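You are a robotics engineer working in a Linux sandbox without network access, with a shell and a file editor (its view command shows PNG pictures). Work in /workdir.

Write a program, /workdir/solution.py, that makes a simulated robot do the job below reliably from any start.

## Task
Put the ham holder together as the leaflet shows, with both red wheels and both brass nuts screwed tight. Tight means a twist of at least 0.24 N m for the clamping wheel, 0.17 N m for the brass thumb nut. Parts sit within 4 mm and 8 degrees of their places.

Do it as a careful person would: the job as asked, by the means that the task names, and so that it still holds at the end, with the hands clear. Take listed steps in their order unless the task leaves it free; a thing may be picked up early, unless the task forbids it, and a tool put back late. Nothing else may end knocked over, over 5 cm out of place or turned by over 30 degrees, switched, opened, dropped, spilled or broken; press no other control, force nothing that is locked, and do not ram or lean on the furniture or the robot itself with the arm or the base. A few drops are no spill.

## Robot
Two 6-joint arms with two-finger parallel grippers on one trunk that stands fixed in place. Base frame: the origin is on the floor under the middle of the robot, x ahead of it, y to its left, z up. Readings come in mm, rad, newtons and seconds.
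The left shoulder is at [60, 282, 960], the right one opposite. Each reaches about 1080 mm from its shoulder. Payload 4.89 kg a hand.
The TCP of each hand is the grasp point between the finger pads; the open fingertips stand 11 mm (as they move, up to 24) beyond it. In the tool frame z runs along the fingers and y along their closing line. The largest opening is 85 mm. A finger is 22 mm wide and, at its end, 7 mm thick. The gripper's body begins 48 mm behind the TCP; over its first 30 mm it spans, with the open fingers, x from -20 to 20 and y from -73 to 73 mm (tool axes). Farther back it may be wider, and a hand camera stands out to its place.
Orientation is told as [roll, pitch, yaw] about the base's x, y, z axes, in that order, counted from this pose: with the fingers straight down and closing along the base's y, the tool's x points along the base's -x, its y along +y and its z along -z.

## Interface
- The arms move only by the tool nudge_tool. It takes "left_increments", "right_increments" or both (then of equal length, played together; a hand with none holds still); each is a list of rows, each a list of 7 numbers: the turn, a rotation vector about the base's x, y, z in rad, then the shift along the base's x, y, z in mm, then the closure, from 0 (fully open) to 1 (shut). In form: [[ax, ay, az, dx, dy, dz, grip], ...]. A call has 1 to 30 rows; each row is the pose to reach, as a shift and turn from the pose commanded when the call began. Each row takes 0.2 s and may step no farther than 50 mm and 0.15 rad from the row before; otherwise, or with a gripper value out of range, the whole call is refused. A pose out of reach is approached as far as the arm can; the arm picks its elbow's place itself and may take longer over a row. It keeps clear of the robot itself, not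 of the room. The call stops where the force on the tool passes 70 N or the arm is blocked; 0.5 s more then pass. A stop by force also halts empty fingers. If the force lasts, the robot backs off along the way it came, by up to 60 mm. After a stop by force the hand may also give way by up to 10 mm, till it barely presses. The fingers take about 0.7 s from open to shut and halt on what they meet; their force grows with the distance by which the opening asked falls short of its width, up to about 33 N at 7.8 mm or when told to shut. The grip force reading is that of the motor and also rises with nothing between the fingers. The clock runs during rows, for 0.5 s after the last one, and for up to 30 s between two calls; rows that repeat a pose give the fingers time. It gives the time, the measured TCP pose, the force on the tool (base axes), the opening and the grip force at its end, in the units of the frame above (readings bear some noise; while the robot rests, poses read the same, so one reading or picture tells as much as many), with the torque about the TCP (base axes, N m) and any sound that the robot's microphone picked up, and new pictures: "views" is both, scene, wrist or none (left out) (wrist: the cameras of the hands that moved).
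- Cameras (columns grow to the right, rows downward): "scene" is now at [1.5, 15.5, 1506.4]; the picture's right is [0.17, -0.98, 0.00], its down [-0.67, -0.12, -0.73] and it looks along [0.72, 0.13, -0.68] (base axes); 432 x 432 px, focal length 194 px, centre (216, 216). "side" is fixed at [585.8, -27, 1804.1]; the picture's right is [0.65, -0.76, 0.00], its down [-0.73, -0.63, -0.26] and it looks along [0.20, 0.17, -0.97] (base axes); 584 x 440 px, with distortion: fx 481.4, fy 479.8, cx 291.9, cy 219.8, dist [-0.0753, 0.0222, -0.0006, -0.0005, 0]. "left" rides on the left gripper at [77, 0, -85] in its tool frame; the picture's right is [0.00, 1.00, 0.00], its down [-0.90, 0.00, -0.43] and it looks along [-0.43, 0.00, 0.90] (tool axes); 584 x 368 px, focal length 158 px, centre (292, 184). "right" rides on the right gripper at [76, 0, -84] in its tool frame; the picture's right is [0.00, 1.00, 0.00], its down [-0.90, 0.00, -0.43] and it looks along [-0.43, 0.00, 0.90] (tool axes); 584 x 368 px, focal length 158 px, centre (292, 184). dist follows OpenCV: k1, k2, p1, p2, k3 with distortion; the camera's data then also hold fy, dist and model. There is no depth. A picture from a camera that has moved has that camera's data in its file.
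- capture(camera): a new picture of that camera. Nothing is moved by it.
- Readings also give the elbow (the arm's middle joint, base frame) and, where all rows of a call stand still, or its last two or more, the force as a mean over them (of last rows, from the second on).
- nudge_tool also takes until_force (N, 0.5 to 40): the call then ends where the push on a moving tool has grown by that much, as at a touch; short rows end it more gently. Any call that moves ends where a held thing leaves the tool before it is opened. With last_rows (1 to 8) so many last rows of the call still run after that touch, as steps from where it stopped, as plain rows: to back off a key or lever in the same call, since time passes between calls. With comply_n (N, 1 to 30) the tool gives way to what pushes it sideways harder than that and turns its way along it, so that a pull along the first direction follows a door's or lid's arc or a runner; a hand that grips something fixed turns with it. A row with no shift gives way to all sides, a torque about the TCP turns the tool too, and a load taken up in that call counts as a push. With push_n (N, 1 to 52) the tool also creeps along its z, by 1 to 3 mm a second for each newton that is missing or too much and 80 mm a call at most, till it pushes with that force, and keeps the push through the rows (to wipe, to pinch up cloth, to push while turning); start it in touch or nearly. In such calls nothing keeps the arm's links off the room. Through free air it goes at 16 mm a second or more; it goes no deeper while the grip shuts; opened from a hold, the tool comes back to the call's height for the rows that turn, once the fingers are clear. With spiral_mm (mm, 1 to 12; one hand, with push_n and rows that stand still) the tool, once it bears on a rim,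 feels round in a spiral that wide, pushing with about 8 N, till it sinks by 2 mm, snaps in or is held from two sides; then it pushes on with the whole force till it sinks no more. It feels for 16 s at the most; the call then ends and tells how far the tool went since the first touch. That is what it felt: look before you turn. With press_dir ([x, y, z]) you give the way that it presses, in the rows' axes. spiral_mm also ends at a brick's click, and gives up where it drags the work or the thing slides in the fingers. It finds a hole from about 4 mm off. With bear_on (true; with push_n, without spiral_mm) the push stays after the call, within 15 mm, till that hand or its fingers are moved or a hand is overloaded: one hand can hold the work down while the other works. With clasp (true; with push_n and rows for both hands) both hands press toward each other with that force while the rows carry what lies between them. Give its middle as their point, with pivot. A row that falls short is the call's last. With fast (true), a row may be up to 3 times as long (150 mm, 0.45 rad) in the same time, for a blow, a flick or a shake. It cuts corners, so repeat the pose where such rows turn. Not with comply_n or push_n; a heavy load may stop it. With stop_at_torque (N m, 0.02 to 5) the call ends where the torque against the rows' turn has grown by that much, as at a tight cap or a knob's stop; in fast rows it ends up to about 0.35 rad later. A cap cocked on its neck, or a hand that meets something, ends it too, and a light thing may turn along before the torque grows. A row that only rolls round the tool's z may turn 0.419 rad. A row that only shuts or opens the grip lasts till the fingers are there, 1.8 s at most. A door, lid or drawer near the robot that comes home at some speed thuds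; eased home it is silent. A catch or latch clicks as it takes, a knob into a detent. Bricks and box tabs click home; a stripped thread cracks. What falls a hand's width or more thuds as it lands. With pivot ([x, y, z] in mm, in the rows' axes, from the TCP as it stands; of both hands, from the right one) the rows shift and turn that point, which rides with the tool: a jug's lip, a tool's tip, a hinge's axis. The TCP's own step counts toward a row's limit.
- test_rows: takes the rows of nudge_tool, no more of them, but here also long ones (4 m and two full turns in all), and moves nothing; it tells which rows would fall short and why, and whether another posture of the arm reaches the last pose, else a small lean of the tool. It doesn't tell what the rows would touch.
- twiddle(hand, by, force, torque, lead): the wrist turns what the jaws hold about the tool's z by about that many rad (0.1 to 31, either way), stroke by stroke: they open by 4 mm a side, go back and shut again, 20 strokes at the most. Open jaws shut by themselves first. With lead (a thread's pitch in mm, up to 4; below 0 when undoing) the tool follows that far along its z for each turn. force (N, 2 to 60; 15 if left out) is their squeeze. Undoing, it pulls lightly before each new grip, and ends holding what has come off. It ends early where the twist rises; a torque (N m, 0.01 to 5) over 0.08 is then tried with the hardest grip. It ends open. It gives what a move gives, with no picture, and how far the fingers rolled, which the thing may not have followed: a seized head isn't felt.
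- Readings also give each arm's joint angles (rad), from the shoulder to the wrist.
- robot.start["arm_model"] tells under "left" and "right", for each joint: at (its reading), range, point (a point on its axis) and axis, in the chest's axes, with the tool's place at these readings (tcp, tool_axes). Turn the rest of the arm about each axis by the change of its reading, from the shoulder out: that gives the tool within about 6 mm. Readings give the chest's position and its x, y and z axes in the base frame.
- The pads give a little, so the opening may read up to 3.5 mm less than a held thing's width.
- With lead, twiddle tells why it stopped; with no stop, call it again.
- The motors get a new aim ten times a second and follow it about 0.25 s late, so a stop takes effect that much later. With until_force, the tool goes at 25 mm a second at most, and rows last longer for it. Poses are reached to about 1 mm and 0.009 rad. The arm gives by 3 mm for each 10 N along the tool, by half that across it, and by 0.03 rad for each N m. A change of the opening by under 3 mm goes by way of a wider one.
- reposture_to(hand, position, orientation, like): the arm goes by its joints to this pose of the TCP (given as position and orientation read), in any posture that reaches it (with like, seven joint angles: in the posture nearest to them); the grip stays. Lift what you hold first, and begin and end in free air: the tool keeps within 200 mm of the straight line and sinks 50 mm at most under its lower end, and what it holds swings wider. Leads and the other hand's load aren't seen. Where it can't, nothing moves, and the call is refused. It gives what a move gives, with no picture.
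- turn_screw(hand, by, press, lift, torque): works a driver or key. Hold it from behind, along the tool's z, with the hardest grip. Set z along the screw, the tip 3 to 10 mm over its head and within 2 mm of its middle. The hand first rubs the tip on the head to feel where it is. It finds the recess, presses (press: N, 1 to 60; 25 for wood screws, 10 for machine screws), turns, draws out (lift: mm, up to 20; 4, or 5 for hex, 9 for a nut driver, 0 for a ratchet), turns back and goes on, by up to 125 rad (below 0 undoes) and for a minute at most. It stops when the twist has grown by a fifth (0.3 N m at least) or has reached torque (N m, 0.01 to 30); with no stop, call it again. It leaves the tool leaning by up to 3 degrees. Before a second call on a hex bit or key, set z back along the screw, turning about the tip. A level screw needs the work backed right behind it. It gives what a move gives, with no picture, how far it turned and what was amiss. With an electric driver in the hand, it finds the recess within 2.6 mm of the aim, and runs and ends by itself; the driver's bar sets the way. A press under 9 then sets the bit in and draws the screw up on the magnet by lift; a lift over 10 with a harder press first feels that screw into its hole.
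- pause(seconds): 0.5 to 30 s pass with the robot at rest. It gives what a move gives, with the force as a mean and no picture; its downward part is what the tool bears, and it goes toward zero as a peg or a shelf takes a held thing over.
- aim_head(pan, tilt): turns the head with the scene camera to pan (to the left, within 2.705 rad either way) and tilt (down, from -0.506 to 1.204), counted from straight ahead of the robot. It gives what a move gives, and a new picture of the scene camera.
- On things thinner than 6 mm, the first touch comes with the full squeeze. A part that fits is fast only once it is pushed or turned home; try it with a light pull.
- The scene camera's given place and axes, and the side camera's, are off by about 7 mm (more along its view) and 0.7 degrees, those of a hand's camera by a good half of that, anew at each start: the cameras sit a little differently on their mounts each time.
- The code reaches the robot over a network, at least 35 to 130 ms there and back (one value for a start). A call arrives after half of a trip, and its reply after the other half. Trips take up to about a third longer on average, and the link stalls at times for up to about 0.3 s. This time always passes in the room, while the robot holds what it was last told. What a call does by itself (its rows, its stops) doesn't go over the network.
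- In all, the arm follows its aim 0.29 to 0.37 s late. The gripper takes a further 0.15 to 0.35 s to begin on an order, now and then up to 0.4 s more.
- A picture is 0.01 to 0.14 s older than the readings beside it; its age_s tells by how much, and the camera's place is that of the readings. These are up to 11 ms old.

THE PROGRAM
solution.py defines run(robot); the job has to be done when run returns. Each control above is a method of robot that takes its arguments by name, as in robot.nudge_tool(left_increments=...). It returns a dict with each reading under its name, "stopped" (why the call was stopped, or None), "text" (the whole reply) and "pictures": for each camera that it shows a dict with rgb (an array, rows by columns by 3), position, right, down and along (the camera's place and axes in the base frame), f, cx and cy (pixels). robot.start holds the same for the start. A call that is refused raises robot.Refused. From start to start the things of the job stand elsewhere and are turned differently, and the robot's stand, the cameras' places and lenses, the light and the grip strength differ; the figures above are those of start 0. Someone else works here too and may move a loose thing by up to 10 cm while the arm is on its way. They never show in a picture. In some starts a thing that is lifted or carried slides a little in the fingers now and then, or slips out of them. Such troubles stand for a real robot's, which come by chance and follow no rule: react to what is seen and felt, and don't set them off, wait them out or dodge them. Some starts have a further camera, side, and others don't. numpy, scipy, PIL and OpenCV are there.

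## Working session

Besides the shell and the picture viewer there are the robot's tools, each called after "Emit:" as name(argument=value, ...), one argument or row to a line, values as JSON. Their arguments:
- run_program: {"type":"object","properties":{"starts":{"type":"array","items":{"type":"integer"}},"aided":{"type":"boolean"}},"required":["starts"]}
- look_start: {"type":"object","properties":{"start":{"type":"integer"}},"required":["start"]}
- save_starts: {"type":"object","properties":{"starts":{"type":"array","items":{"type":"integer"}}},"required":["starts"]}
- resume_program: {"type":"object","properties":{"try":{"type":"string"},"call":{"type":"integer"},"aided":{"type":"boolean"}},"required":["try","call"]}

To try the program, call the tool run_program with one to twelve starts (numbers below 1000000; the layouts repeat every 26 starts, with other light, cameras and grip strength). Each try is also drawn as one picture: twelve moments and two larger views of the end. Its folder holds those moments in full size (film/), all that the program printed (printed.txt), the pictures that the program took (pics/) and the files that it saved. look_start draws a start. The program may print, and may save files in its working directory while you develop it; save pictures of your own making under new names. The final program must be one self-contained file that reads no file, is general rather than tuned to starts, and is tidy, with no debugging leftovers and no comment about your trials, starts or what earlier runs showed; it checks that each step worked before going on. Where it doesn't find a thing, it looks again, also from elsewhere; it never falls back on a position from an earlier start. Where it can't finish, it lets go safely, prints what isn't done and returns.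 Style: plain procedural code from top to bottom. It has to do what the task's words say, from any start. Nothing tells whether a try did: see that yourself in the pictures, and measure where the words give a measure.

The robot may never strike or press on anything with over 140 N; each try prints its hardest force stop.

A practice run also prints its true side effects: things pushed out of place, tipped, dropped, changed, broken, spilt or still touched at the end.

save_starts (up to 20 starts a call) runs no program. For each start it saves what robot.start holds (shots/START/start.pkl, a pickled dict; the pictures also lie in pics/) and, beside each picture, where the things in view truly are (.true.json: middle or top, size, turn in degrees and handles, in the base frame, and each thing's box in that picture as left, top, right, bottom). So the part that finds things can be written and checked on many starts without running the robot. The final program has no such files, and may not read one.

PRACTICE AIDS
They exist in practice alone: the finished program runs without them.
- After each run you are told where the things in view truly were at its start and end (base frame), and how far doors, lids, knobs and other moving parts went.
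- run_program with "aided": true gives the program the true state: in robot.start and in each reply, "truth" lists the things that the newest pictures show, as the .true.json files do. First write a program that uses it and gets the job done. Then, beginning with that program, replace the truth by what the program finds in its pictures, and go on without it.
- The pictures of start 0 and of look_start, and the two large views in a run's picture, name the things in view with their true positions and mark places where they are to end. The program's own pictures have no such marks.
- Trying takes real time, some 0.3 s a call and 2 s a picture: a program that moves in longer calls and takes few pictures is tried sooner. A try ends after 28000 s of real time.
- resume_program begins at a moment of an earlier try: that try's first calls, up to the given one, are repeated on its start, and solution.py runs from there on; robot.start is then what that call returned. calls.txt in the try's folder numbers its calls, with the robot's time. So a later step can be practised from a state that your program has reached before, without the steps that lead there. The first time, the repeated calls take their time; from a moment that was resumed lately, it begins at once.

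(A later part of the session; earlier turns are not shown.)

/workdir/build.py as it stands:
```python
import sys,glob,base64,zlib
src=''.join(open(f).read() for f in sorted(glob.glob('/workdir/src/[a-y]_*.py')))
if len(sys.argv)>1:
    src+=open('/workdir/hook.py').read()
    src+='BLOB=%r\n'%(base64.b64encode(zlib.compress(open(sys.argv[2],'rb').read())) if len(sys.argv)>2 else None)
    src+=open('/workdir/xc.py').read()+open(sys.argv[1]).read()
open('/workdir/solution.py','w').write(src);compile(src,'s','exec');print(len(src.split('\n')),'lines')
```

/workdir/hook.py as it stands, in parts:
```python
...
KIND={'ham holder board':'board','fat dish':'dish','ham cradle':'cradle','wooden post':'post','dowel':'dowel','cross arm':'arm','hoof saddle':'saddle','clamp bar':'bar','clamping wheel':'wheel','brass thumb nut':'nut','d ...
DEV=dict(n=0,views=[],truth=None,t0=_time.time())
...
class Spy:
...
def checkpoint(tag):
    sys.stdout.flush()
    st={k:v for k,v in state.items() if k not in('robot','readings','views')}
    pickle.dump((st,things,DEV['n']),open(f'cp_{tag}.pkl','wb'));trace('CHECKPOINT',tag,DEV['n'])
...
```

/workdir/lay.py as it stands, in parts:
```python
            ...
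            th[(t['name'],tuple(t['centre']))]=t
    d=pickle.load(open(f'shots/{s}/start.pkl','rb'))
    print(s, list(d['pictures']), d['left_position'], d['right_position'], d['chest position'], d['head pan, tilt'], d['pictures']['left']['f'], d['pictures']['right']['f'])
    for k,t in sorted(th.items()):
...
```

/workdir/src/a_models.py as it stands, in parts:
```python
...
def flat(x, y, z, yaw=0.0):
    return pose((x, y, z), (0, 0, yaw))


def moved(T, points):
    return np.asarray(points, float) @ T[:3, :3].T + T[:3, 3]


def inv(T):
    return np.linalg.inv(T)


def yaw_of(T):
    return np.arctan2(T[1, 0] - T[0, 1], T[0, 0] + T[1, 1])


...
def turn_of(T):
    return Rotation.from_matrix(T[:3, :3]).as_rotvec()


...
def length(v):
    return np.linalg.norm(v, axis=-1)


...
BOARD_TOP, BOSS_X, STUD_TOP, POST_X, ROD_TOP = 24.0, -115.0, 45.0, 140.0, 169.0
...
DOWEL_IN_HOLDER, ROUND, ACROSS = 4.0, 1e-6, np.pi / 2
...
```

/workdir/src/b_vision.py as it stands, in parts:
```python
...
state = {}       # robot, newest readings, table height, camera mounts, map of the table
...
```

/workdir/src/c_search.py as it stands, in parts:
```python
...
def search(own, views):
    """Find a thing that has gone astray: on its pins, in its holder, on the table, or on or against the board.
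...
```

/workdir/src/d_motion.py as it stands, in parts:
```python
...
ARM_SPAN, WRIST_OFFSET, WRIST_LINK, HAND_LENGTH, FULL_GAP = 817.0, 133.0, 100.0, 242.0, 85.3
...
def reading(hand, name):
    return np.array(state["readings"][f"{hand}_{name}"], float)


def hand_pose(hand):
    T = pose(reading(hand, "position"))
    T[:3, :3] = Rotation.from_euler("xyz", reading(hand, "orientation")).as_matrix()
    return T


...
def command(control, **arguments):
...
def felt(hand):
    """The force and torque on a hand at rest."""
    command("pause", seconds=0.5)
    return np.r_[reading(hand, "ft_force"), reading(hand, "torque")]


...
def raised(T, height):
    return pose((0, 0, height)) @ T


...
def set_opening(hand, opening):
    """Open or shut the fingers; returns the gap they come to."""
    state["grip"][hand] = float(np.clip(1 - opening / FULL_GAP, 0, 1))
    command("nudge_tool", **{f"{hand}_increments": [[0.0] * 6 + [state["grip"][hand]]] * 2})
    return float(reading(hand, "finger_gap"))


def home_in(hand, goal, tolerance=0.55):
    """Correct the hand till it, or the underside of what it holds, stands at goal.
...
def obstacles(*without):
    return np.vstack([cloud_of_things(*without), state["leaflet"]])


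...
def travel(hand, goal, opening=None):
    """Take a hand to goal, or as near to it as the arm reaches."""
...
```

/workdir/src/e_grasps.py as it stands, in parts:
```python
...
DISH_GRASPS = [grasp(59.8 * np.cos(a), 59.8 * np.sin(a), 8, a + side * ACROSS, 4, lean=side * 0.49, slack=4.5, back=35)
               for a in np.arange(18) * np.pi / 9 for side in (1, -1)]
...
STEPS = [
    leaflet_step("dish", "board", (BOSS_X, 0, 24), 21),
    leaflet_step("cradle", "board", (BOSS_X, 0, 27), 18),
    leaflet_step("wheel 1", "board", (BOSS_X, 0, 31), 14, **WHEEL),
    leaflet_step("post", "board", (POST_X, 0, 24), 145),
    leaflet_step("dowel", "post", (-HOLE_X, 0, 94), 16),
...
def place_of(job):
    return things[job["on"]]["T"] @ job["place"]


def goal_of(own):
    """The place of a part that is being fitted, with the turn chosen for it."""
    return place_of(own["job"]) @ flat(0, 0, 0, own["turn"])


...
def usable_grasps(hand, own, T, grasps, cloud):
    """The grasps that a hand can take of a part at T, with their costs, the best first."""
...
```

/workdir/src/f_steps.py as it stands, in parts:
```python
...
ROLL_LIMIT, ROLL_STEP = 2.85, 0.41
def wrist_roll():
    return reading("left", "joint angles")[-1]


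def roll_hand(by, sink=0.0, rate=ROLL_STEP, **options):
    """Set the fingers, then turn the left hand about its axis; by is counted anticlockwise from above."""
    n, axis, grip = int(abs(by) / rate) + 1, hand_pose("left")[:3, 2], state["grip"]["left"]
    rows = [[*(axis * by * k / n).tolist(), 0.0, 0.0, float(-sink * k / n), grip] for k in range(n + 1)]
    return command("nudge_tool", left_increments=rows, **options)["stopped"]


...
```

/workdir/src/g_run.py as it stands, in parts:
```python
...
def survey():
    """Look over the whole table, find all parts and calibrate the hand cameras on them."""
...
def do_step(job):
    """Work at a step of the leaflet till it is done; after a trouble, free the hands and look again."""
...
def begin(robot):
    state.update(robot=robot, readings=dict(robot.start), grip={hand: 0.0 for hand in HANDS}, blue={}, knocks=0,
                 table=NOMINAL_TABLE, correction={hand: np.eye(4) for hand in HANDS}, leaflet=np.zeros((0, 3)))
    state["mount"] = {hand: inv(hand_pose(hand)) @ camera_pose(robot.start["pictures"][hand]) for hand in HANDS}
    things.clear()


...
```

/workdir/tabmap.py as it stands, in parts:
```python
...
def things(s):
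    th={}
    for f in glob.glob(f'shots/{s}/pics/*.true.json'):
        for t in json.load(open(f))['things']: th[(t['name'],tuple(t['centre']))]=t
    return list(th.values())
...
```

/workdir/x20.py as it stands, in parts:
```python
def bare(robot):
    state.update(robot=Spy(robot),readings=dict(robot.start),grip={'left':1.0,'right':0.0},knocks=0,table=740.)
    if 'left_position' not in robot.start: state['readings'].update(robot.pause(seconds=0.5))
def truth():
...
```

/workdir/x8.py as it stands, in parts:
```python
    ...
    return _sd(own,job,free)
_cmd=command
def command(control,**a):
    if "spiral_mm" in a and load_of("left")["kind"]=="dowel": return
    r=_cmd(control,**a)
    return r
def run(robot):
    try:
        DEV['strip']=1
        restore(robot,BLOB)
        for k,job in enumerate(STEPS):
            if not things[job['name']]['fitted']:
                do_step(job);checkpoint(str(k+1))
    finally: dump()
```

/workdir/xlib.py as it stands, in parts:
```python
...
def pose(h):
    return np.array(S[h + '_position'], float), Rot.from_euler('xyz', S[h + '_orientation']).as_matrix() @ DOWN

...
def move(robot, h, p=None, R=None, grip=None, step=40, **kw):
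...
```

```bash
cd /workdir; cat > x21.py <<'E'
import os,re
VAR={8:'bare',36:'dish',40:'home',28:'pull',33:'press',18:'quick',10:'fast',31:'twiddle',22:'cradle',16:'across',26:'twiddle',39:'pull2'}
def truth():
    tr=state['robot'].r.capture(camera='left')['truth'];DEV['n']+=1
    return {KIND[t['name']][:2]:(t['yaw'],t['tilt'],t['foot_top_z'][0]) for t in tr if t['name'] in('ham holder board',) or t['name'] in('clamping wheel','ham cradle','fat dish') and t['centre'][2]>765}
def steps(n,by,limit=9):
    out=[]
    for k in range(n):
        r=command("nudge_tool",left_increments=[[0,0,by,0,0,0,1.0]])
        out.append(r['left_torque'][2])
        if r.get('sound'): print(r['sound'])
        if out[-1]>limit or wrist_roll()<-3: break
    print('  ',by,len(out),''.join(str(min(9,int(abs(x)*10+.5))) for x in out),'Fz',reading('left','ft_force')[2],truth().get('wh'),flush=True)
    return len(out)*by,out[-1]
def regrip(own,job):
    chosen, lead = own["grasp"], job["pitch"] / (2 * np.pi)
    state["grip"]["left"] = 1 - chosen["opening"] / FULL_GAP
    roll_hand(ROLL_LIMIT - wrist_roll())
    here = hand_pose("left")
    error = moved(place_of(job), [0, 0, max(0, own["to_turn"] * lead) + chosen["hold"][2, 3]]) - here[:3, 3]
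    lean = turn_of(flat(0, 0, 0, yaw_of(here)) @ inv(here))
    command("nudge_tool", left_increments=[[*lean.tolist(), *error.tolist(), state["grip"]["left"]]])
    state["grip"]["left"]=1.0
def screw_down(own,job):
    v=DEV['v'];own.update(hand=None,to_turn=12*np.pi);checkpoint('s')
    if v=='twiddle':
        for by in (31,31):
            r=command("twiddle",hand="left",by=by,force=15,torque=0.3,lead=1.25);print(r['text'][-100:].replace('\n','|'),truth())
        regrip(own|dict(to_turn=0),job);set_opening('left',0)
        steps(60,-0.03,0.5);steps(20,0.02);raise SystemExit
    while own['to_turn']>1.6:
        regrip(own,job);b=wrist_roll();by=min(ROLL_LIMIT+b,own['to_turn']-1.5)
        roll_hand(-by,by*0.2,stop_at_torque=0.14);own['to_turn']-=b-wrist_roll()
    checkpoint('w');print('call',DEV['n'],truth())
    for k in range(5):
        regrip(own,job);set_opening('left',0);b=wrist_roll()
        dz=dict(pull=1.3,pull2=3,press=-4).get(v,0)
        if dz: command("nudge_tool",left_increments=[[0,0,0,0,0,dz,1.0]]*3);print('  Fz',reading('left','ft_force')[2])
        if v=='fast': s=roll_hand(-4,0,1.2,stop_at_torque=0.3,fast=True)
        elif v=='quick': s=roll_hand(-5.5,0,0.41,stop_at_torque=0.25)
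        else: s=roll_hand(-3.6,0,0.13,stop_at_torque=0.14)
        own['to_turn']-=b-wrist_roll();print('  stroke',round(own['to_turn'],2),bool(s),reading('left','ft_force')[2],truth().get('wh'))
        if s:
            a,t=steps(60,-0.03,0.5);own['to_turn']+=a
            if t>0.5: break
    steps(20,0.02);raise SystemExit
_lg=let_go
def let_go(own):
    if DEV['v']=='home':
        command("nudge_tool",left_increments=[[0,0,0,0,0,0,1.0]]*12,push_n=8 if own['kind']=='dish' else 25);print('  pressed',reading('left','ft_force'),state['readings'].get('sound'))
    return _lg(own)
def slide_board(): pass
def run(robot):
    v=DEV['v']=VAR[int(re.search(r'start(\d+)',os.getcwd()).group(1))];print('VARIANT',v)
    begin(Spy(robot));survey()
    if v=='across': STEPS[1]['place']=STEPS[1]['place']@flat(0,0,0,ACROSS)
    if v=='cradle': STEPS[1]['place']=raised(STEPS[1]['place'],-3);STEPS[1]['entry']+=3
    try:
        for k in dict(bare=[2],dish=[0,2],cradle=[1,2]).get(v,[0,1,2]): do_step(STEPS[k])
    except SystemExit: pass
E
python3 build.py x21.py; grep -l getcwd x*.py
```

```text
2107 lines
x21.py
```

```bash
cd /workdir; python3 - <<'E'
import pickle,re
P={s:[*pickle.load(open(f'shots/{s}/start.pkl','rb'))['left_position'],*pickle.load(open(f'shots/{s}/start.pkl','rb'))['right_position']] for s in range(26)}
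P={s:[float(x) for x in p] for s,p in P.items()}
print(len({tuple(p) for p in P.values()}))
s=open('x21.py').read()
s=re.sub(r"VAR=\{.*\}\n","VAR={8:'quick',18:'fast',10:'pull',22:'press',16:'home',21:'twiddle',9:'pull2',2:'bare',4:'dish',12:'cradle',5:'across',17:'twiddle'}\nPOS=%r\ndef which(robot): return min(POS,key=lambda s:length(np.r_[robot.start['left_position'],robot.start['right_position']]-POS[s]))\n"%P,s,1)
s=s.replace("int(re.search(r'start(\\d+)',os.getcwd()).group(1))","which(robot)")
open('x21.py','w').write(s)
E
grep -n "which" x21.py | cut -c1-100; python3 build.py x21.py
```

```text
26
4:def which(robot): return min(POS,key=lambda s:length(np.r_[robot.start['left_position'],robot.star
56:    v=DEV['v']=VAR[which(robot)];print('VARIANT',v)
2109 lines<stdin>:6: DeprecationWarning: 'count' is passed as positional argument
```

Emit:
run_program(
  starts=[8,18,10,22,16,21,9,2,4,12,5,17],
  aided=true,
)

```text
start 8: the program ran to its end; ended at 288 s after 176 calls; force stops 0; side effects: ham knob1 is still touched; picture: runs/063_start8/film.png
truly, at the start (base frame, mm): ham holder board middle [931.0, 228.0, 824.0], turned -96.0 degrees; fat dish middle [910.0, 575.0, 748.0], turned -69.0 degrees; ham cradle middle [704.0, 447.0, 763.0], turned -88.0 degrees; wooden post middle [1031.0, -116.0, 795.0], turned -124.0 degrees; dowel middle [744.0, 244.0, 760.0], turned -115.0 degrees; cross arm middle [839.0, -211.0, 772.0], turned -80.0 degrees; hoof saddle middle [856.0, -33.0, 753.0], turned -105.0 degrees; clamp bar middle [764.0, 110.0, 750.0], turned 22.0 degrees; clamping wheel middle [658.0, 362.0, 750.0], turned -112.0 degrees; brass thumb nut middle [673.0, 114.0, 748.0], turned -76.0 degrees; clamping wheel middle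 [657.0, 299.0, 750.0], turned -89.0 degrees; brass thumb nut middle [788.0, 337.0, 748.0], turned -79.0 degrees; dowel holder middle [744.0, 244.0, 750.0], turned -115.0 degrees
truly, at the end (base frame, mm): ham holder board middle [930.0, 229.0, 824.0], turned -96.0 degrees; fat dish middle [941.0, 344.0, 772.0], turned -66.0 degrees; ham cradle middle [942.0, 343.0, 790.0], turned -96.0 degrees; wooden post middle [1031.0, -116.0, 795.0], turned -124.0 degrees; dowel middle [744.0, 244.0, 760.0], turned -115.0 degrees; cross arm middle [839.0, -211.0, 772.0], turned -80.0 degrees; hoof saddle middle [856.0, -33.0, 753.0], turned -105.0 degrees; clamp bar middle [764.0, 110.0, 750.0], turned 22.0 degrees; clamping wheel middle [658.0, 362.0, 750.0], turned -112.0 degrees; brass thumb nut middle [673.0, 114.0, 748.0], turned -76.0 degrees; clamping wheel middle [942.0, 343.0, 781.0], turned -158.0 degrees; brass thumb nut middle [788.0, 337.0, 748.0], turned -79.0 degrees; dowel holder middle [744.0, 244.0, 750.0], turned -115.0 degrees; leaflet middle [1178.0, 186.0, 873.0], turned -85.0 degrees
VARIANT quick
dish: it is not where it was
call 137 {'bo': (-96.0, 0, 740.0), 'di': (-66.0, 0, 764.0), 'cr': (-96.0, 0, 767.0), 'wh': (-43.0, 0, 772.0)}
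  stroke -0.97 True -0.3 (-162.0, 0, 771.0)
   -0.03 11 00110000038 Fz -0.8 (-179.0, 0, 771.0)
   0.02 20 33001000000001000010 Fz 0.0 (-158.0, 0, 771.0)

start 18: the program crashed; ended at 2275 s after 1479 calls; force stops 0; side effects: ham knob1 is still touched; picture: runs/063_start18/film.png
truly, at the start (base frame, mm): ham holder board middle [913.0, 241.0, 824.0], turned -78.0 degrees; fat dish middle [962.0, 578.0, 748.0], turned -121.0 degrees; ham cradle middle [740.0, 527.0, 763.0], turned -95.0 degrees; wooden post middle [934.0, -136.0, 795.0], turned -91.0 degrees; dowel middle [690.0, 314.0, 760.0], turned -62.0 degrees; cross arm middle [758.0, -183.0, 772.0], turned -81.0 degrees; hoof saddle middle [706.0, -18.0, 753.0], turned -86.0 degrees; clamp bar middle [672.0, 126.0, 750.0], turned -21.0 degrees; clamping wheel middle [683.0, 386.0, 750.0], turned -73.0 degrees; brass thumb nut middle [674.0, 250.0, 748.0], turned -92.0 degrees; clamping wheel middle [755.0, 269.0, 750.0], turned -88.0 degrees; brass thumb nut middle [767.0, 168.0, 748.0], turned -64.0 degrees; dowel holder middle [690.0, 314.0, 750.0], turned -62.0 degrees
truly, at the end (base frame, mm): ham holder board middle [898.0, 403.0, 824.0], turned -82.0 degrees; fat dish middle [880.0, 518.0, 772.0], turned -111.0 degrees; ham cradle middle [880.0, 517.0, 790.0], turned -81.0 degrees; wooden post middle [934.0, -136.0, 795.0], turned -91.0 degrees; dowel middle [690.0, 314.0, 760.0], turned -62.0 degrees; cross arm middle [758.0, -183.0, 772.0], turned -81.0 degrees; hoof saddle middle [706.0, -18.0, 753.0], turned -86.0 degrees; clamp bar middle [672.0, 126.0, 750.0], turned -21.0 degrees; clamping wheel middle [683.0, 386.0, 750.0], turned -73.0 degrees; brass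 thumb nut middle [674.0, 250.0, 748.0], turned -92.0 degrees; clamping wheel middle [881.0, 517.0, 781.0], turned -165.0 degrees; brass thumb nut middle [767.0, 168.0, 748.0], turned -64.0 degrees; dowel holder middle [690.0, 314.0, 750.0], turned -62.0 degrees; leaflet middle [1168.0, 226.0, 873.0], turned -98.0 degrees
VARIANT fast
call 107 {'bo': (-78.0, 0, 740.0), 'di': (-108.0, 0, 764.0), 'cr': (-78.0, 0, 767.0), 'wh': (-5.0, 0, 772.0)}
wheel 1: the robot refused a move: row 2 steps farther than a row can; nothing moved
call 348 {'bo': (-78.0, 0, 740.0), 'di': (-108.0, 0, 764.0), 'cr': (-78.0, 0, 767.0), 'wh': (-164.0, 0, 771.0)}
wheel 1: the robot refused a move: row 2 steps farther than a row can; nothing moved
call 618 {'bo': (-78.0, 0, 740.0), 'di': (-108.0, 0, 764.0), 'cr': (-78.0, 0, 767.0), 'wh': (-167.0, 0, 771.0)}
wheel 1: the robot refused a move: row 2 steps farther than a row can; nothing moved
call 912 {'bo': (-79.0, 0, 740.0), 'di': (-108.0, 0, 764.0), 'cr': (-78.0, 0, 767.0), 'wh': (-165.0, 0, 771.0)}
wheel 1: the robot refused a move: row 2 steps farther than a row can; nothing moved
call 1188 {'bo': (-79.0, 0, 740.0), 'di': (-108.0, 0, 764.0), 'cr': (-78.0, 0, 767.0), 'wh': (-164.0, 0, 771.0)}
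wheel 1: the robot refused a move: row 2 steps farther than a row can; nothing moved
wheel 1: the board is not where it was
wheel 1: its spot on the table is taken
call 1474 {'bo': (-82.0, 0, 740.0), 'di': (-111.0, 0, 764.0), 'cr': (-81.0, 0, 767.0), 'wh': (-165.0, 0, 771.0)}
wheel 1: the robot refused a move: row 2 steps farther than a row can; nothing moved
Traceback (most recent call last):
  File "solution.py", line 2107, in run
    for k in dict(bare=[2],dish=[0,2],cradle=[1,2]).get(v,[0,1,2]): do_step(STEPS[k])
                                                                    ~~~~~~~^^^^^^^^^^
  File "solution.py", line 1960, in do_step
    raise Trouble(f"the {job['name']} could not be fitted")
<run_path>.Trouble: the wheel 1 could not be fitted

start 10: the program ran to its end; ended at 252 s after 148 calls; force stops 0; side effects: ham knob0 is still touched; picture: runs/063_start10/film.png
truly, at the start (base frame, mm): ham holder board middle [875.0, 196.0, 824.0], turned -95.0 degrees; fat dish middle [1000.0, 518.0, 748.0], turned -118.0 degrees; ham cradle middle [744.0, 525.0, 763.0], turned -121.0 degrees; wooden post middle [972.0, -129.0, 795.0], turned -100.0 degrees; dowel middle [693.0, 324.0, 760.0], turned -76.0 degrees; cross arm middle [827.0, -159.0, 772.0], turned -116.0 degrees; hoof saddle middle [741.0, -47.0, 753.0], turned -90.0 degrees; clamp bar middle [691.0, 114.0, 750.0], turned 19.0 degrees; clamping wheel middle [688.0, 432.0, 750.0], turned -98.0 degrees; brass thumb nut middle [700.0, 237.0, 748.0], turned -65.0 degrees; clamping wheel middle [741.0, 406.0, 750.0], turned -93.0 degrees; brass thumb nut middle [750.0, 221.0, 748.0], turned -90.0 degrees; dowel holder middle [693.0, 324.0, 750.0], turned -76.0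 degrees
truly, at the end (base frame, mm): ham holder board middle [875.0, 196.0, 824.0], turned -95.0 degrees; fat dish middle [885.0, 311.0, 772.0], turned -123.0 degrees; ham cradle middle [885.0, 311.0, 790.0], turned -95.0 degrees; wooden post middle [972.0, -129.0, 795.0], turned -100.0 degrees; dowel middle [693.0, 324.0, 760.0], turned -76.0 degrees; cross arm middle [827.0, -159.0, 772.0], turned -116.0 degrees; hoof saddle middle [741.0, -47.0, 753.0], turned -90.0 degrees; clamp bar middle [691.0, 114.0, 750.0], turned 19.0 degrees; clamping wheel middle [886.0, 311.0, 781.0], turned -158.0 degrees; brass thumb nut middle [700.0, 237.0, 748.0], turned -65.0 degrees; clamping wheel middle [741.0, 406.0, 750.0], turned -93.0 degrees; brass thumb nut middle [750.0, 221.0, 748.0], turned -90.0 degrees; dowel holder middle [693.0, 324.0, 750.0], turned -76.0 degrees; leaflet middle [1136.0, 163.0, 873.0], turned -95.0 degrees
VARIANT pull
call 106 {'bo': (-95.0, 0, 740.0), 'di': (-123.0, 0, 764.0), 'cr': (-95.0, 0, 767.0), 'wh': (-23.0, 0, 772.0)}
  Fz 0.4
  stroke -1.28 True 0.2 (-176.0, 0, 771.0)
   -0.03 13 0035554432356 Fz 1.1 (180.0, 0, 771.0)
   0.02 20 03010100000100000000 Fz -0.5 (-158.0, 0, 771.0)

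start 22: the program ran to its end; ended at 233 s after 139 calls; force stops 0; side effects: ham knob0 is still touched; picture: runs/063_start22/film.png
truly, at the start (base frame, mm): ham holder board middle [916.0, 226.0, 824.0], turned -84.0 degrees; fat dish middle [948.0, 548.0, 748.0], turned -76.0 degrees; ham cradle middle [712.0, 465.0, 763.0], turned -93.0 degrees; wooden post middle [1013.0, -135.0, 795.0], turned -122.0 degrees; dowel middle [687.0, 286.0, 760.0], turned -76.0 degrees; cross arm middle [802.0, -170.0, 772.0], turned -72.0 degrees; hoof saddle middle [807.0, -36.0, 753.0], turned -90.0 degrees; clamp bar middle [740.0, 88.0, 750.0], turned -10.0 degrees; clamping wheel middle [667.0, 354.0, 750.0], turned -67.0 degrees; brass thumb nut middle [672.0, 176.0, 748.0], turned -94.0 degrees; clamping wheel middle [776.0, 375.0, 750.0], turned -115.0 degrees; brass thumb nut middle [783.0, 311.0, 748.0], turned -82.0 degrees; dowel holder middle [687.0, 286.0, 750.0], turned -76.0 degrees
truly, at the end (base frame, mm): ham holder board middle [915.0, 226.0, 824.0], turned -83.0 degrees; fat dish middle [900.0, 341.0, 772.0], turned -66.0 degrees; ham cradle middle [901.0, 341.0, 790.0], turned -83.0 degrees; wooden post middle [1013.0, -135.0, 795.0], turned -122.0 degrees; dowel middle [687.0, 286.0, 760.0], turned -76.0 degrees; cross arm middle [802.0, -170.0, 772.0], turned -72.0 degrees; hoof saddle middle [807.0, -36.0, 753.0], turned -90.0 degrees; clamp bar middle [740.0, 88.0, 750.0], turned -10.0 degrees; clamping wheel middle [902.0, 340.0, 781.0], turned -51.0 degrees; brass thumb nut middle [672.0, 176.0, 748.0], turned -94.0 degrees; clamping wheel middle [776.0, 375.0, 750.0], turned -115.0 degrees; brass thumb nut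 middle [783.0, 311.0, 748.0], turned -82.0 degrees; dowel holder middle [687.0, 286.0, 750.0], turned -76.0 degrees; leaflet middle [1169.0, 231.0, 873.0], turned -86.0 degrees
VARIANT press
call 106 {'bo': (-83.0, 0, 740.0), 'di': (-66.0, 0, 764.0), 'cr': (-83.0, 0, 767.0), 'wh': (25.0, 0, 772.0)}
  Fz 8.7
  stroke -0.26 True 0.0 (-67.0, 0, 771.0)
   -0.03 4 1018 Fz -0.7 (-72.0, 0, 771.0)
   0.02 20 31000010011101011100 Fz -0.2 (-51.0, 0, 771.0)

start 16: the program ran to its end; ended at 238 s after 143 calls; force stops 0; side effects: ham knob0 is still touched; picture: runs/063_start16/film.png
truly, at the start (base frame, mm): ham holder board middle [907.0, 204.0, 824.0], turned -89.0 degrees; fat dish middle [1008.0, 546.0, 748.0], turned -119.0 degrees; ham cradle middle [736.0, 516.0, 763.0], turned -97.0 degrees; wooden post middle [917.0, -125.0, 795.0], turned -84.0 degrees; dowel middle [699.0, 325.0, 760.0], turned -85.0 degrees; cross arm middle [748.0, -167.0, 772.0], turned -74.0 degrees; hoof saddle middle [712.0, -32.0, 753.0], turned -90.0 degrees; clamp bar middle [713.0, 74.0, 750.0], turned 0.0 degrees; clamping wheel middle [700.0, 442.0, 750.0], turned -85.0 degrees; brass thumb nut middle [682.0, 196.0, 748.0], turned -95.0 degrees; clamping wheel middle [765.0, 439.0, 750.0], turned -87.0 degrees; brass thumb nut middle [767.0, 324.0, 748.0], turned -61.0 degrees; dowel holder middle [699.0, 325.0, 750.0], turned -85.0 degrees
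truly, at the end (base frame, mm): ham holder board middle [907.0, 205.0, 824.0], turned -89.0 degrees; fat dish middle [904.0, 319.0, 772.0], turned -116.0 degrees; ham cradle middle [905.0, 319.0, 790.0], turned -88.0 degrees; wooden post middle [917.0, -125.0, 795.0], turned -84.0 degrees; dowel middle [699.0, 325.0, 760.0], turned -85.0 degrees; cross arm middle [748.0, -167.0, 772.0], turned -74.0 degrees; hoof saddle middle [712.0, -32.0, 753.0], turned -90.0 degrees; clamp bar middle [713.0, 74.0, 750.0], turned 0.0 degrees; clamping wheel middle [905.0, 320.0, 781.0], turned -66.0 degrees; brass thumb nut middle [682.0, 196.0, 748.0], turned -95.0 degrees; clamping wheel middle [765.0, 439.0, 750.0], turned -87.0 degrees; brass thumb nut middle [767.0, 324.0, 748.0], turned -61.0 degrees; dowel holder middle [699.0, 325.0, 750.0], turned -85.0 degrees; leaflet middle [1172.0, 125.0, 873.0], turned -84.0 degrees
VARIANT home
  pressed [-0.7  1.7  7.6] None
  pressed [-5.2  0.6 22. ] None
call 103 {'bo': (-89.0, 0, 740.0), 'di': (-116.0, 0, 764.0), 'cr': (-88.0, 0, 767.0), 'wh': (9.0, 0, 772.0)}
  stroke -0.21 True 0.1 (-82.0, 0, 771.0)
   -0.03 12 000544331245 Fz -0.9 (-87.0, 0, 771.0)
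   0.02 20 21101011010010000000 Fz 0.1 (-66.0, 0, 771.0)

start 21: the program ran to its end; ended at 378 s after 194 calls; force stops 0; side effects: ham knob1 is still touched; picture: runs/063_start21/film.png
truly, at the start (base frame, mm): ham holder board middle [912.0, 240.0, 824.0], turned -95.0 degrees; fat dish middle [970.0, 536.0, 748.0], turned -97.0 degrees; ham cradle middle [751.0, 519.0, 763.0], turned -93.0 degrees; wooden post middle [871.0, -33.0, 795.0], turned -116.0 degrees; dowel middle [742.0, 291.0, 760.0], turned -55.0 degrees; cross arm middle [883.0, -180.0, 772.0], turned -67.0 degrees; hoof saddle middle [725.0, -11.0, 753.0], turned -87.0 degrees; clamp bar middle [733.0, 103.0, 750.0], turned -20.0 degrees; clamping wheel middle [689.0, 388.0, 750.0], turned -62.0 degrees; brass thumb nut middle [650.0, 213.0, 748.0], turned -82.0 degrees; clamping wheel middle [755.0, 365.0, 750.0], turned -104.0 degrees; brass thumb nut middle [788.0, 230.0, 748.0], turned -113.0 degrees; dowel holder middle [742.0, 291.0, 750.0], turned -55.0 degrees
truly, at the end (base frame, mm): ham holder board middle [911.0, 240.0, 824.0], turned -95.0 degrees; fat dish middle [921.0, 355.0, 772.0], turned -99.0 degrees; ham cradle middle [920.0, 354.0, 790.0], turned -94.0 degrees; wooden post middle [871.0, -33.0, 795.0], turned -116.0 degrees; dowel middle [742.0, 291.0, 760.0], turned -55.0 degrees; cross arm middle [883.0, -180.0, 772.0], turned -67.0 degrees; hoof saddle middle [725.0, -11.0, 753.0], turned -87.0 degrees; clamp bar middle [733.0, 103.0, 750.0], turned -20.0 degrees; clamping wheel middle [689.0, 388.0, 750.0], turned -62.0 degrees; brass thumb nut middle [650.0, 213.0, 748.0], turned -82.0 degrees; clamping wheel middle [921.0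, 355.0, 782.0], turned 11.0 degrees; brass thumb nut middle [788.0, 230.0, 748.0], turned -113.0 degrees; dowel holder middle [742.0, 291.0, 750.0], turned -55.0 degrees; leaflet middle [1186.0, 184.0, 873.0], turned -90.0 degrees
VARIANT twiddle
dish: it has slipped out of the fingers
0], [0.0, 1.0, 0.0], [0.0, 0.0, 1.0]]|head pan, tilt: [0.155, 0.766]|fingers rolled: 18.5|strokes: 7 {'bo': (-95.0, 0, 740.0), 'di': (-99.0, 0, 764.0), 'cr': (-94.0, 0, 767.0), 'wh': (-89.0, 0, 775.0)}
, [0.0, 1.0, 0.0], [0.0, 0.0, 1.0]]|head pan, tilt: [0.155, 0.766]|fingers rolled: 15.708|strokes: 6 {'bo': (-95.0, 0, 740.0), 'di': (-99.0, 0, 764.0), 'cr': (-94.0, 0, 767.0), 'wh': (90.0, 0, 772.0)}
   -0.03 60 010110001000011000000001100010010100001110001000100010000000 Fz -0.4 (-12.0, 0, 772.0)
   0.02 20 00010100000100001001 Fz -0.7 (11.0, 0, 772.0)

start 9: the program ran to its end; ended at 224 s after 135 calls; force stops 0; side effects: ham knob0 is still touched; picture: runs/063_start9/film.png
truly, at the start (base frame, mm): ham holder board middle [862.0, 192.0, 824.0], turned -91.0 degrees; fat dish middle [967.0, 547.0, 748.0], turned -103.0 degrees; ham cradle middle [725.0, 462.0, 763.0], turned -103.0 degrees; wooden post middle [1062.0, -80.0, 795.0], turned -82.0 degrees; dowel middle [707.0, 331.0, 760.0], turned -78.0 degrees; cross arm middle [818.0, -160.0, 772.0], turned -124.0 degrees; hoof saddle middle [740.0, -40.0, 753.0], turned -90.0 degrees; clamp bar middle [686.0, 91.0, 750.0], turned -3.0 degrees; clamping wheel middle [678.0, 388.0, 750.0], turned -92.0 degrees; brass thumb nut middle [646.0, 301.0, 748.0], turned -101.0 degrees; clamping wheel middle [750.0, 390.0, 750.0], turned -90.0 degrees; brass thumb nut middle [697.0, 232.0, 748.0],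 turned -110.0 degrees; dowel holder middle [707.0, 331.0, 750.0], turned -78.0 degrees
truly, at the end (base frame, mm): ham holder board middle [861.0, 192.0, 824.0], turned -91.0 degrees; fat dish middle [862.0, 308.0, 772.0], turned -107.0 degrees; ham cradle middle [861.0, 308.0, 790.0], turned -91.0 degrees; wooden post middle [1062.0, -80.0, 795.0], turned -82.0 degrees; dowel middle [707.0, 331.0, 760.0], turned -78.0 degrees; cross arm middle [818.0, -160.0, 772.0], turned -124.0 degrees; hoof saddle middle [740.0, -40.0, 753.0], turned -90.0 degrees; clamp bar middle [686.0, 91.0, 750.0], turned -3.0 degrees; clamping wheel middle [862.0, 307.0, 781.0], turned -58.0 degrees; brass thumb nut middle [646.0, 301.0, 748.0], turned -101.0 degrees; clamping wheel middle [750.0, 390.0, 750.0], turned -90.0 degrees; brass thumb nut middle [697.0, 232.0, 748.0], turned -110.0 degrees; dowel holder middle [707.0, 331.0, 750.0], turned -78.0 degrees; leaflet middle [1100.0, 230.0, 873.0], turned -96.0 degrees
VARIANT pull2
call 101 {'bo': (-90.0, 0, 740.0), 'di': (-107.0, 0, 764.0), 'cr': (-90.0, 0, 767.0), 'wh': (52.0, 0, 772.0)}
  Fz -8.7
  stroke -0.84 True -0.4 (-73.0, 0, 771.0)
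   -0.03 5 01007 Fz -0.6 (-80.0, 0, 771.0)
   0.02 20 32001000000000000011 Fz 0.1 (-58.0, 0, 771.0)

start 2: the program ran to its end; ended at 185 s after 109 calls; force stops 0; side effects: ham knob1 is still touched; picture: runs/063_start2/film.png
truly, at the start (base frame, mm): ham holder board middle [895.0, 200.0, 824.0], turned -84.0 degrees; fat dish middle [952.0, 574.0, 748.0], turned -65.0 degrees; ham cradle middle [708.0, 526.0, 763.0], turned -111.0 degrees; wooden post middle [1012.0, -92.0, 795.0], turned -109.0 degrees; dowel middle [745.0, 303.0, 760.0], turned -85.0 degrees; cross arm middle [769.0, -158.0, 772.0], turned -94.0 degrees; hoof saddle middle [793.0, -51.0, 753.0], turned -100.0 degrees; clamp bar middle [734.0, 119.0, 750.0], turned 28.0 degrees; clamping wheel middle [665.0, 411.0, 750.0], turned -110.0 degrees; brass thumb nut middle [681.0, 253.0, 748.0], turned -108.0 degrees; clamping wheel middle [679.0, 333.0, 750.0], turned -104.0 degrees; brass thumb nut middle [737.0, 234.0, 748.0], turned -68.0 degrees; dowel holder middle [745.0, 303.0, 750.0], turned -85.0 degrees
truly, at the end (base frame, mm): ham holder board middle [895.0, 200.0, 824.0], turned -84.0 degrees; fat dish middle [952.0, 574.0, 748.0], turned -65.0 degrees; ham cradle middle [708.0, 526.0, 763.0], turned -111.0 degrees; wooden post middle [1012.0, -92.0, 795.0], turned -109.0 degrees; dowel middle [745.0, 303.0, 760.0], turned -85.0 degrees; cross arm middle [769.0, -158.0, 772.0], turned -94.0 degrees; hoof saddle middle [793.0, -51.0, 753.0], turned -100.0 degrees; clamp bar middle [734.0, 119.0, 750.0], turned 28.0 degrees; clamping wheel middle [665.0, 411.0, 750.0], turned -110.0 degrees; brass thumb nut middle [681.0, 253.0, 748.0], turned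 -108.0 degrees; clamping wheel middle [883.0, 315.0, 781.0], turned -95.0 degrees; brass thumb nut middle [737.0, 234.0, 748.0], turned -68.0 degrees; dowel holder middle [745.0, 303.0, 750.0], turned -85.0 degrees; leaflet middle [1176.0, 115.0, 873.0], turned -87.0 degrees
VARIANT bare
call 69 {'bo': (-84.0, 0, 740.0), 'wh': (-30.0, 0, 772.0)}
  stroke 0.31 True -1.2 (-98.0, 0, 771.0)
   -0.03 12 223233434337 Fz 1.7 (-116.0, 0, 771.0)
   0.02 20 13344433333332222121 Fz 0.3 (-95.0, 0, 771.0)

start 4: the program ran to its end; ended at 227 s after 138 calls; force stops 0; side effects: ham knob0 is still touched; picture: runs/063_start4/film.png
truly, at the start (base frame, mm): ham holder board middle [912.0, 241.0, 824.0], turned -91.0 degrees; fat dish middle [939.0, 563.0, 748.0], turned -95.0 degrees; ham cradle middle [734.0, 482.0, 763.0], turned -69.0 degrees; wooden post middle [981.0, -76.0, 795.0], turned -61.0 degrees; dowel middle [662.0, 317.0, 760.0], turned -95.0 degrees; cross arm middle [728.0, -161.0, 772.0], turned -113.0 degrees; hoof saddle middle [706.0, -8.0, 753.0], turned -78.0 degrees; clamp bar middle [704.0, 109.0, 750.0], turned 31.0 degrees; clamping wheel middle [751.0, 314.0, 750.0], turned -100.0 degrees; brass thumb nut middle [669.0, 235.0, 748.0], turned -104.0 degrees; clamping wheel middle [696.0, 393.0, 750.0], turned -108.0 degrees; brass thumb nut middle [768.0, 239.0, 748.0], turned -70.0 degrees; dowel holder middle [662.0, 317.0, 750.0], turned -95.0 degrees
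truly, at the end (base frame, mm): ham holder board middle [911.0, 242.0, 824.0], turned -91.0 degrees; fat dish middle [913.0, 357.0, 772.0], turned -95.0 degrees; ham cradle middle [734.0, 482.0, 763.0], turned -69.0 degrees; wooden post middle [981.0, -76.0, 795.0], turned -61.0 degrees; dowel middle [662.0, 317.0, 760.0], turned -95.0 degrees; cross arm middle [728.0, -161.0, 772.0], turned -113.0 degrees; hoof saddle middle [706.0, -8.0, 753.0], turned -78.0 degrees; clamp bar middle [704.0, 109.0, 750.0], turned 31.0 degrees; clamping wheel middle [914.0, 357.0, 781.0], turned -74.0 degrees; brass thumb nut middle [669.0, 235.0, 748.0], turned -104.0 degrees; clamping wheel middle [696.0, 393.0, 750.0], turned -108.0 degrees; brass thumb nut middle [768.0, 239.0, 748.0], turned -70.0 degrees; dowel holder middle [662.0, 317.0, 750.0], turned -95.0 degrees; leaflet middle [1183.0, 266.0, 873.0], turned -97.0 degrees
VARIANT dish
call 91 {'bo': (-91.0, 0, 740.0), 'di': (-95.0, 0, 764.0), 'wh': (-9.0, 0, 772.0)}
  stroke 0.31 True 1.0 (-77.0, 0, 771.0)
   -0.03 19 2222322213333443456 Fz -0.6 (-95.0, 0, 771.0)
   0.02 20 03343433323332222221 Fz -0.2 (-74.0, 0, 771.0)

start 12: the program crashed; ended at 181 s after 84 calls; force stops 0; side effects: none; picture: runs/063_start12/film.png
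truly, at the start (base frame, mm): ham holder board middle [901.0, 196.0, 824.0], turned -92.0 degrees; fat dish middle [901.0, 535.0, 748.0], turned -79.0 degrees; ham cradle middle [714.0, 508.0, 763.0], turned -68.0 degrees; wooden post middle [1038.0, -64.0, 795.0], turned -61.0 degrees; dowel middle [665.0, 257.0, 760.0], turned -107.0 degrees; cross arm middle [750.0, -183.0, 772.0], turned -100.0 degrees; hoof saddle middle [725.0, -67.0, 753.0], turned -79.0 degrees; clamp bar middle [779.0, 97.0, 750.0], turned -3.0 degrees; clamping wheel middle [730.0, 297.0, 750.0], turned -117.0 degrees; brass thumb nut middle [710.0, 171.0, 748.0], turned -117.0 degrees; clamping wheel middle [781.0, 375.0, 750.0], turned -85.0 degrees; brass thumb nut middle [773.0, 245.0, 748.0], turned -98.0 degrees; dowel holder middle [665.0, 257.0, 750.0], turned -107.0 degrees
truly, at the end (base frame, mm): ham holder board middle [901.0, 196.0, 824.0], turned -92.0 degrees; fat dish middle [901.0, 535.0, 748.0], turned -79.0 degrees; ham cradle middle [714.0, 508.0, 763.0], turned -68.0 degrees; wooden post middle [1038.0, -64.0, 795.0], turned -61.0 degrees; dowel middle [665.0, 257.0, 760.0], turned -107.0 degrees; cross arm middle [750.0, -183.0, 772.0], turned -100.0 degrees; hoof saddle middle [725.0, -67.0, 753.0], turned -79.0 degrees; clamp bar middle [779.0, 97.0, 750.0], turned -3.0 degrees; clamping wheel middle [730.0, 297.0, 750.0], turned -117.0 degrees; brass thumb nut middle [710.0, 171.0, 748.0], turned -117.0 degrees; clamping wheel middle [781.0, 375.0, 750.0], turned -85.0 degrees; brass thumb nut middle [773.0, 245.0, 748.0], turned -98.0 degrees; dowel holder middle [665.0, 257.0, 750.0], turned -107.0 degrees
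VARIANT cradle
cradle: neither hand can get at it
cradle: neither hand can get at it
cradle: neither hand can get at it
cradle: neither hand can get at it
cradle: neither hand can get at it
cradle: neither hand can get at it
cradle: neither hand can get at it
cradle: neither hand can get at it
Traceback (most recent call last):
  File "solution.py", line 2107, in run
    for k in dict(bare=[2],dish=[0,2],cradle=[1,2]).get(v,[0,1,2]): do_step(STEPS[k])
                                                                    ~~~~~~~^^^^^^^^^^
  File "solution.py", line 1960, in do_step
    raise Trouble(f"the {job['name']} could not be fitted")
<run_path>.Trouble: the cradle could not be fitted

start 5: the program ran to its end; ended at 234 s after 147 calls; force stops 0; side effects: ham knob0 is still touched; picture: runs/063_start5/film.png
truly, at the start (base frame, mm): ham holder board middle [915.0, 210.0, 824.0], turned -78.0 degrees; fat dish middle [906.0, 515.0, 748.0], turned -82.0 degrees; ham cradle middle [709.0, 487.0, 763.0], turned -114.0 degrees; wooden post middle [988.0, -122.0, 795.0], turned -105.0 degrees; dowel middle [669.0, 324.0, 760.0], turned -78.0 degrees; cross arm middle [806.0, -150.0, 772.0], turned -86.0 degrees; hoof saddle middle [752.0, -48.0, 753.0], turned -93.0 degrees; clamp bar middle [712.0, 130.0, 750.0], turned -22.0 degrees; clamping wheel middle [675.0, 395.0, 750.0], turned -97.0 degrees; brass thumb nut middle [675.0, 243.0, 748.0], turned -68.0 degrees; clamping wheel middle [759.0, 394.0, 750.0], turned -86.0 degrees; brass thumb nut middle [760.0, 287.0, 748.0], turned -103.0 degrees; dowel holder middle [669.0, 324.0, 750.0], turned -78.0 degrees
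truly, at the end (base frame, mm): ham holder board middle [915.0, 211.0, 824.0], turned -78.0 degrees; fat dish middle [891.0, 324.0, 772.0], turned -70.0 degrees; ham cradle middle [891.0, 323.0, 790.0], turned -168.0 degrees; wooden post middle [988.0, -122.0, 795.0], turned -105.0 degrees; dowel middle [669.0, 324.0, 760.0], turned -78.0 degrees; cross arm middle [806.0, -150.0, 772.0], turned -86.0 degrees; hoof saddle middle [752.0, -48.0, 753.0], turned -93.0 degrees; clamp bar middle [712.0, 130.0, 750.0], turned -22.0 degrees; clamping wheel middle [892.0, 323.0, 781.0], turned -139.0 degrees; brass thumb nut middle [675.0, 243.0, 748.0], turned -68.0 degrees; clamping wheel middle [759.0, 394.0, 750.0], turned -86.0 degrees; brass thumb nut middle [760.0, 287.0, 748.0], turned -103.0 degrees; dowel holder middle [669.0, 324.0, 750.0], turned -78.0 degrees; leaflet middle [1169.0, 283.0, 873.0], turned -94.0 degrees
VARIANT across
call 105 {'bo': (-78.0, 0, 740.0), 'di': (-70.0, 0, 764.0), 'cr': (-168.0, 0, 767.0), 'wh': (-52.0, 0, 772.0)}
  stroke -0.41 True 0.0 (-154.0, 0, 771.0)
   -0.03 14 10023332212456 Fz 0.6 (-160.0, 0, 771.0)
   0.02 20 14110000010010001000 Fz 0.1 (-139.0, 0, 771.0)

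start 17: the program ran to its end; ended at 352 s after 177 calls; force stops 0; side effects: ham knob0 is still touched; picture: runs/063_start17/film.png
truly, at the start (base frame, mm): ham holder board middle [930.0, 221.0, 824.0], turned -83.0 degrees; fat dish middle [944.0, 530.0, 748.0], turned -110.0 degrees; ham cradle middle [730.0, 506.0, 763.0], turned -77.0 degrees; wooden post middle [973.0, -118.0, 795.0], turned -121.0 degrees; dowel middle [713.0, 306.0, 760.0], turned -90.0 degrees; cross arm middle [749.0, -159.0, 772.0], turned -97.0 degrees; hoof saddle middle [707.0, -45.0, 753.0], turned -85.0 degrees; clamp bar middle [702.0, 117.0, 750.0], turned 7.0 degrees; clamping wheel middle [652.0, 389.0, 750.0], turned -87.0 degrees; brass thumb nut middle [672.0, 252.0, 748.0], turned -98.0 degrees; clamping wheel middle [710.0, 416.0, 750.0], turned -71.0 degrees; brass thumb nut middle [778.0, 309.0, 748.0], turned -53.0 degrees; dowel holder middle [713.0, 306.0, 750.0], turned -90.0 degrees
truly, at the end (base frame, mm): ham holder board middle [929.0, 221.0, 824.0], turned -83.0 degrees; fat dish middle [915.0, 335.0, 772.0], turned -108.0 degrees; ham cradle middle [915.0, 335.0, 790.0], turned -82.0 degrees; wooden post middle [973.0, -118.0, 795.0], turned -121.0 degrees; dowel middle [713.0, 306.0, 760.0], turned -90.0 degrees; cross arm middle [749.0, -159.0, 772.0], turned -97.0 degrees; hoof saddle middle [707.0, -45.0, 753.0], turned -85.0 degrees; clamp bar middle [702.0, 117.0, 750.0], turned 7.0 degrees; clamping wheel middle [915.0, 335.0, 782.0], turned 41.0 degrees; brass thumb nut middle [672.0, 252.0, 748.0], turned -98.0 degrees; clamping wheel middle [710.0, 416.0, 750.0], turned -71.0 degrees; brass thumb nut middle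 [778.0, 309.0, 748.0], turned -53.0 degrees; dowel holder middle [713.0, 306.0, 750.0], turned -90.0 degrees; leaflet middle [1173.0, 134.0, 873.0], turned -89.0 degrees
VARIANT twiddle
0], [0.0, 1.0, 0.0], [0.0, 0.0, 1.0]]|head pan, tilt: [0.147, 0.738]|fingers rolled: 18.5|strokes: 7 {'bo': (-83.0, 0, 740.0), 'di': (-108.0, 0, 764.0), 'cr': (-82.0, 0, 767.0), 'wh': (-69.0, 0, 775.0)}
, [0.0, 1.0, 0.0], [0.0, 0.0, 1.0]]|head pan, tilt: [0.147, 0.738]|fingers rolled: 15.533|strokes: 6 {'bo': (-83.0, 0, 740.0), 'di': (-108.0, 0, 764.0), 'cr': (-82.0, 0, 767.0), 'wh': (121.0, 0, 772.0)}
   -0.03 60 100000110000101110100000001000001000100110100100001001010000 Fz -0.4 (18.0, 0, 772.0)
   0.02 20 00000001001000000000 Fz -0.6 (41.0, 0, 772.0)
```

```bash
cd /workdir; python3 - <<'E'
s=open('x21.py').read()
head=s[:s.index('def screw_down')]
import re
head=re.sub(r"VAR=\{.*\}\n","VAR={8:'plain',10:'plain',22:'plain',9:'plain',16:'cradle',18:'wheel'}\n",head,count=1)
open('x22.py','w').write(head+'''
_cmd=command
def command(control,**a):
    if _time.time()-DEV['t0']>800: print('time cap');raise SystemExit
    return _cmd(control,**a)
def dish_test(tag):
    own=things['dish'];own['tried']=[]
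    chosen=usable_grasps('left',own,own['T'],DISH_GRASPS,obstacles(own))[0][1]
    H=own['T']@chosen['take']
    travel('left',H@chosen['back'],chosen['opening']);a=truth();move('left',H,step=8,until_force=5);g=set_opening('left',0)
    H=hand_pose('left');C=pose(own['T'][:3,3])
    s=move('left',*[C@flat(0,0,0,k*0.03)@inv(C)@H for k in range(1,6)],step=3,until_force=12)
    f=reading('left','ft_force');set_opening('left',chosen['opening']);move('left',hand_pose('left')@chosen['back'],step=15);b=truth()
    print(tag,'gap',g,'stop',bool(s),f,{k:(a[k][0],b[k][0]) for k in a if k in b},flush=True)
def back_to(H,chosen):
    travel('left',H@chosen['back'],chosen['opening']);move('left',H,step=10);home_in('left',H);set_opening('left',0)
def screw(own,job):
    v=DEV['v'];own.update(hand=None,to_turn=12*np.pi);chosen=own['grasp']
    while own['to_turn']>1.6:
        regrip(own,job);b=wrist_roll();by=min(ROLL_LIMIT+b,own['to_turn']-1.5)
        roll_hand(-by,by*0.2);own['to_turn']-=b-wrist_roll()
    own['T']=goal_of(own)
    regrip(own,job);roll_hand(-0.75,0,0.2);checkpoint('w');print('call',DEV['n'],truth())
    if v=='wheel':
        command("nudge_tool",left_increments=[[0,0,0,0,0,-k,1.0] for k in (2,4,6,8,10,10)]);print('  Fz',reading('left','ft_force')[2])
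    out=[];high=0
    for k in range(90):
        t=command("nudge_tool",left_increments=[[0,0,-0.03,0,0,0,1.0]])['left_torque'][2]
        out.append(f" {t:.2f}@{truth()['wh'][0]:.0f} " if t>0.11 or high else '.');high=t>0.11
        if t>0.45: break
    print(''.join(out),reading('left','ft_force')[2],flush=True)
    felt('left');set_opening('left',chosen['opening']);H=hand_pose('left');move('left',H@chosen['back'],step=15);checkpoint('t')
    dish_test('caught')
    back_to(H,chosen)
    print(' back',truth()['wh'][0],*[command("nudge_tool",left_increments=[[0,0,0.008,0,0,0,1.0]])['left_torque'][2] for k in range(10)],truth()['wh'][0])
    roll_hand(0.4,0,0.1);set_opening('left',chosen['opening']);move('left',hand_pose('left')@chosen['back'],step=15)
    dish_test('undone')
def screw_down(own,job):
    try: screw(own,job)
    except Exception as e: print('ERR',repr(e))
    raise SystemExit
def slide_board(): pass
def run(robot):
    v=DEV['v']=VAR[which(robot)];print('VARIANT',v)
    begin(Spy(robot))
    try:
        survey();do_step(STEPS[0]);do_step(STEPS[1])
        if v=='cradle':
            for y in (-24,24):
                H=things['board']['T']@flat(BOSS_X,y,31+24,ACROSS)
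                travel('left',raised(H,35),0);set_opening('left',0);move('left',raised(H,-2),step=3,until_force=4)
                command("nudge_tool",left_increments=[[0,0,0,0,0,0,1.0]]*10,push_n=45);print('  pressed',reading('left','ft_force'),state['readings'].get('sound'))
                move('left',raised(H,35),step=10)
        do_step(STEPS[2])
    except SystemExit: pass
''')
E
python3 build.py x22.py
```

```text
2127 lines
```

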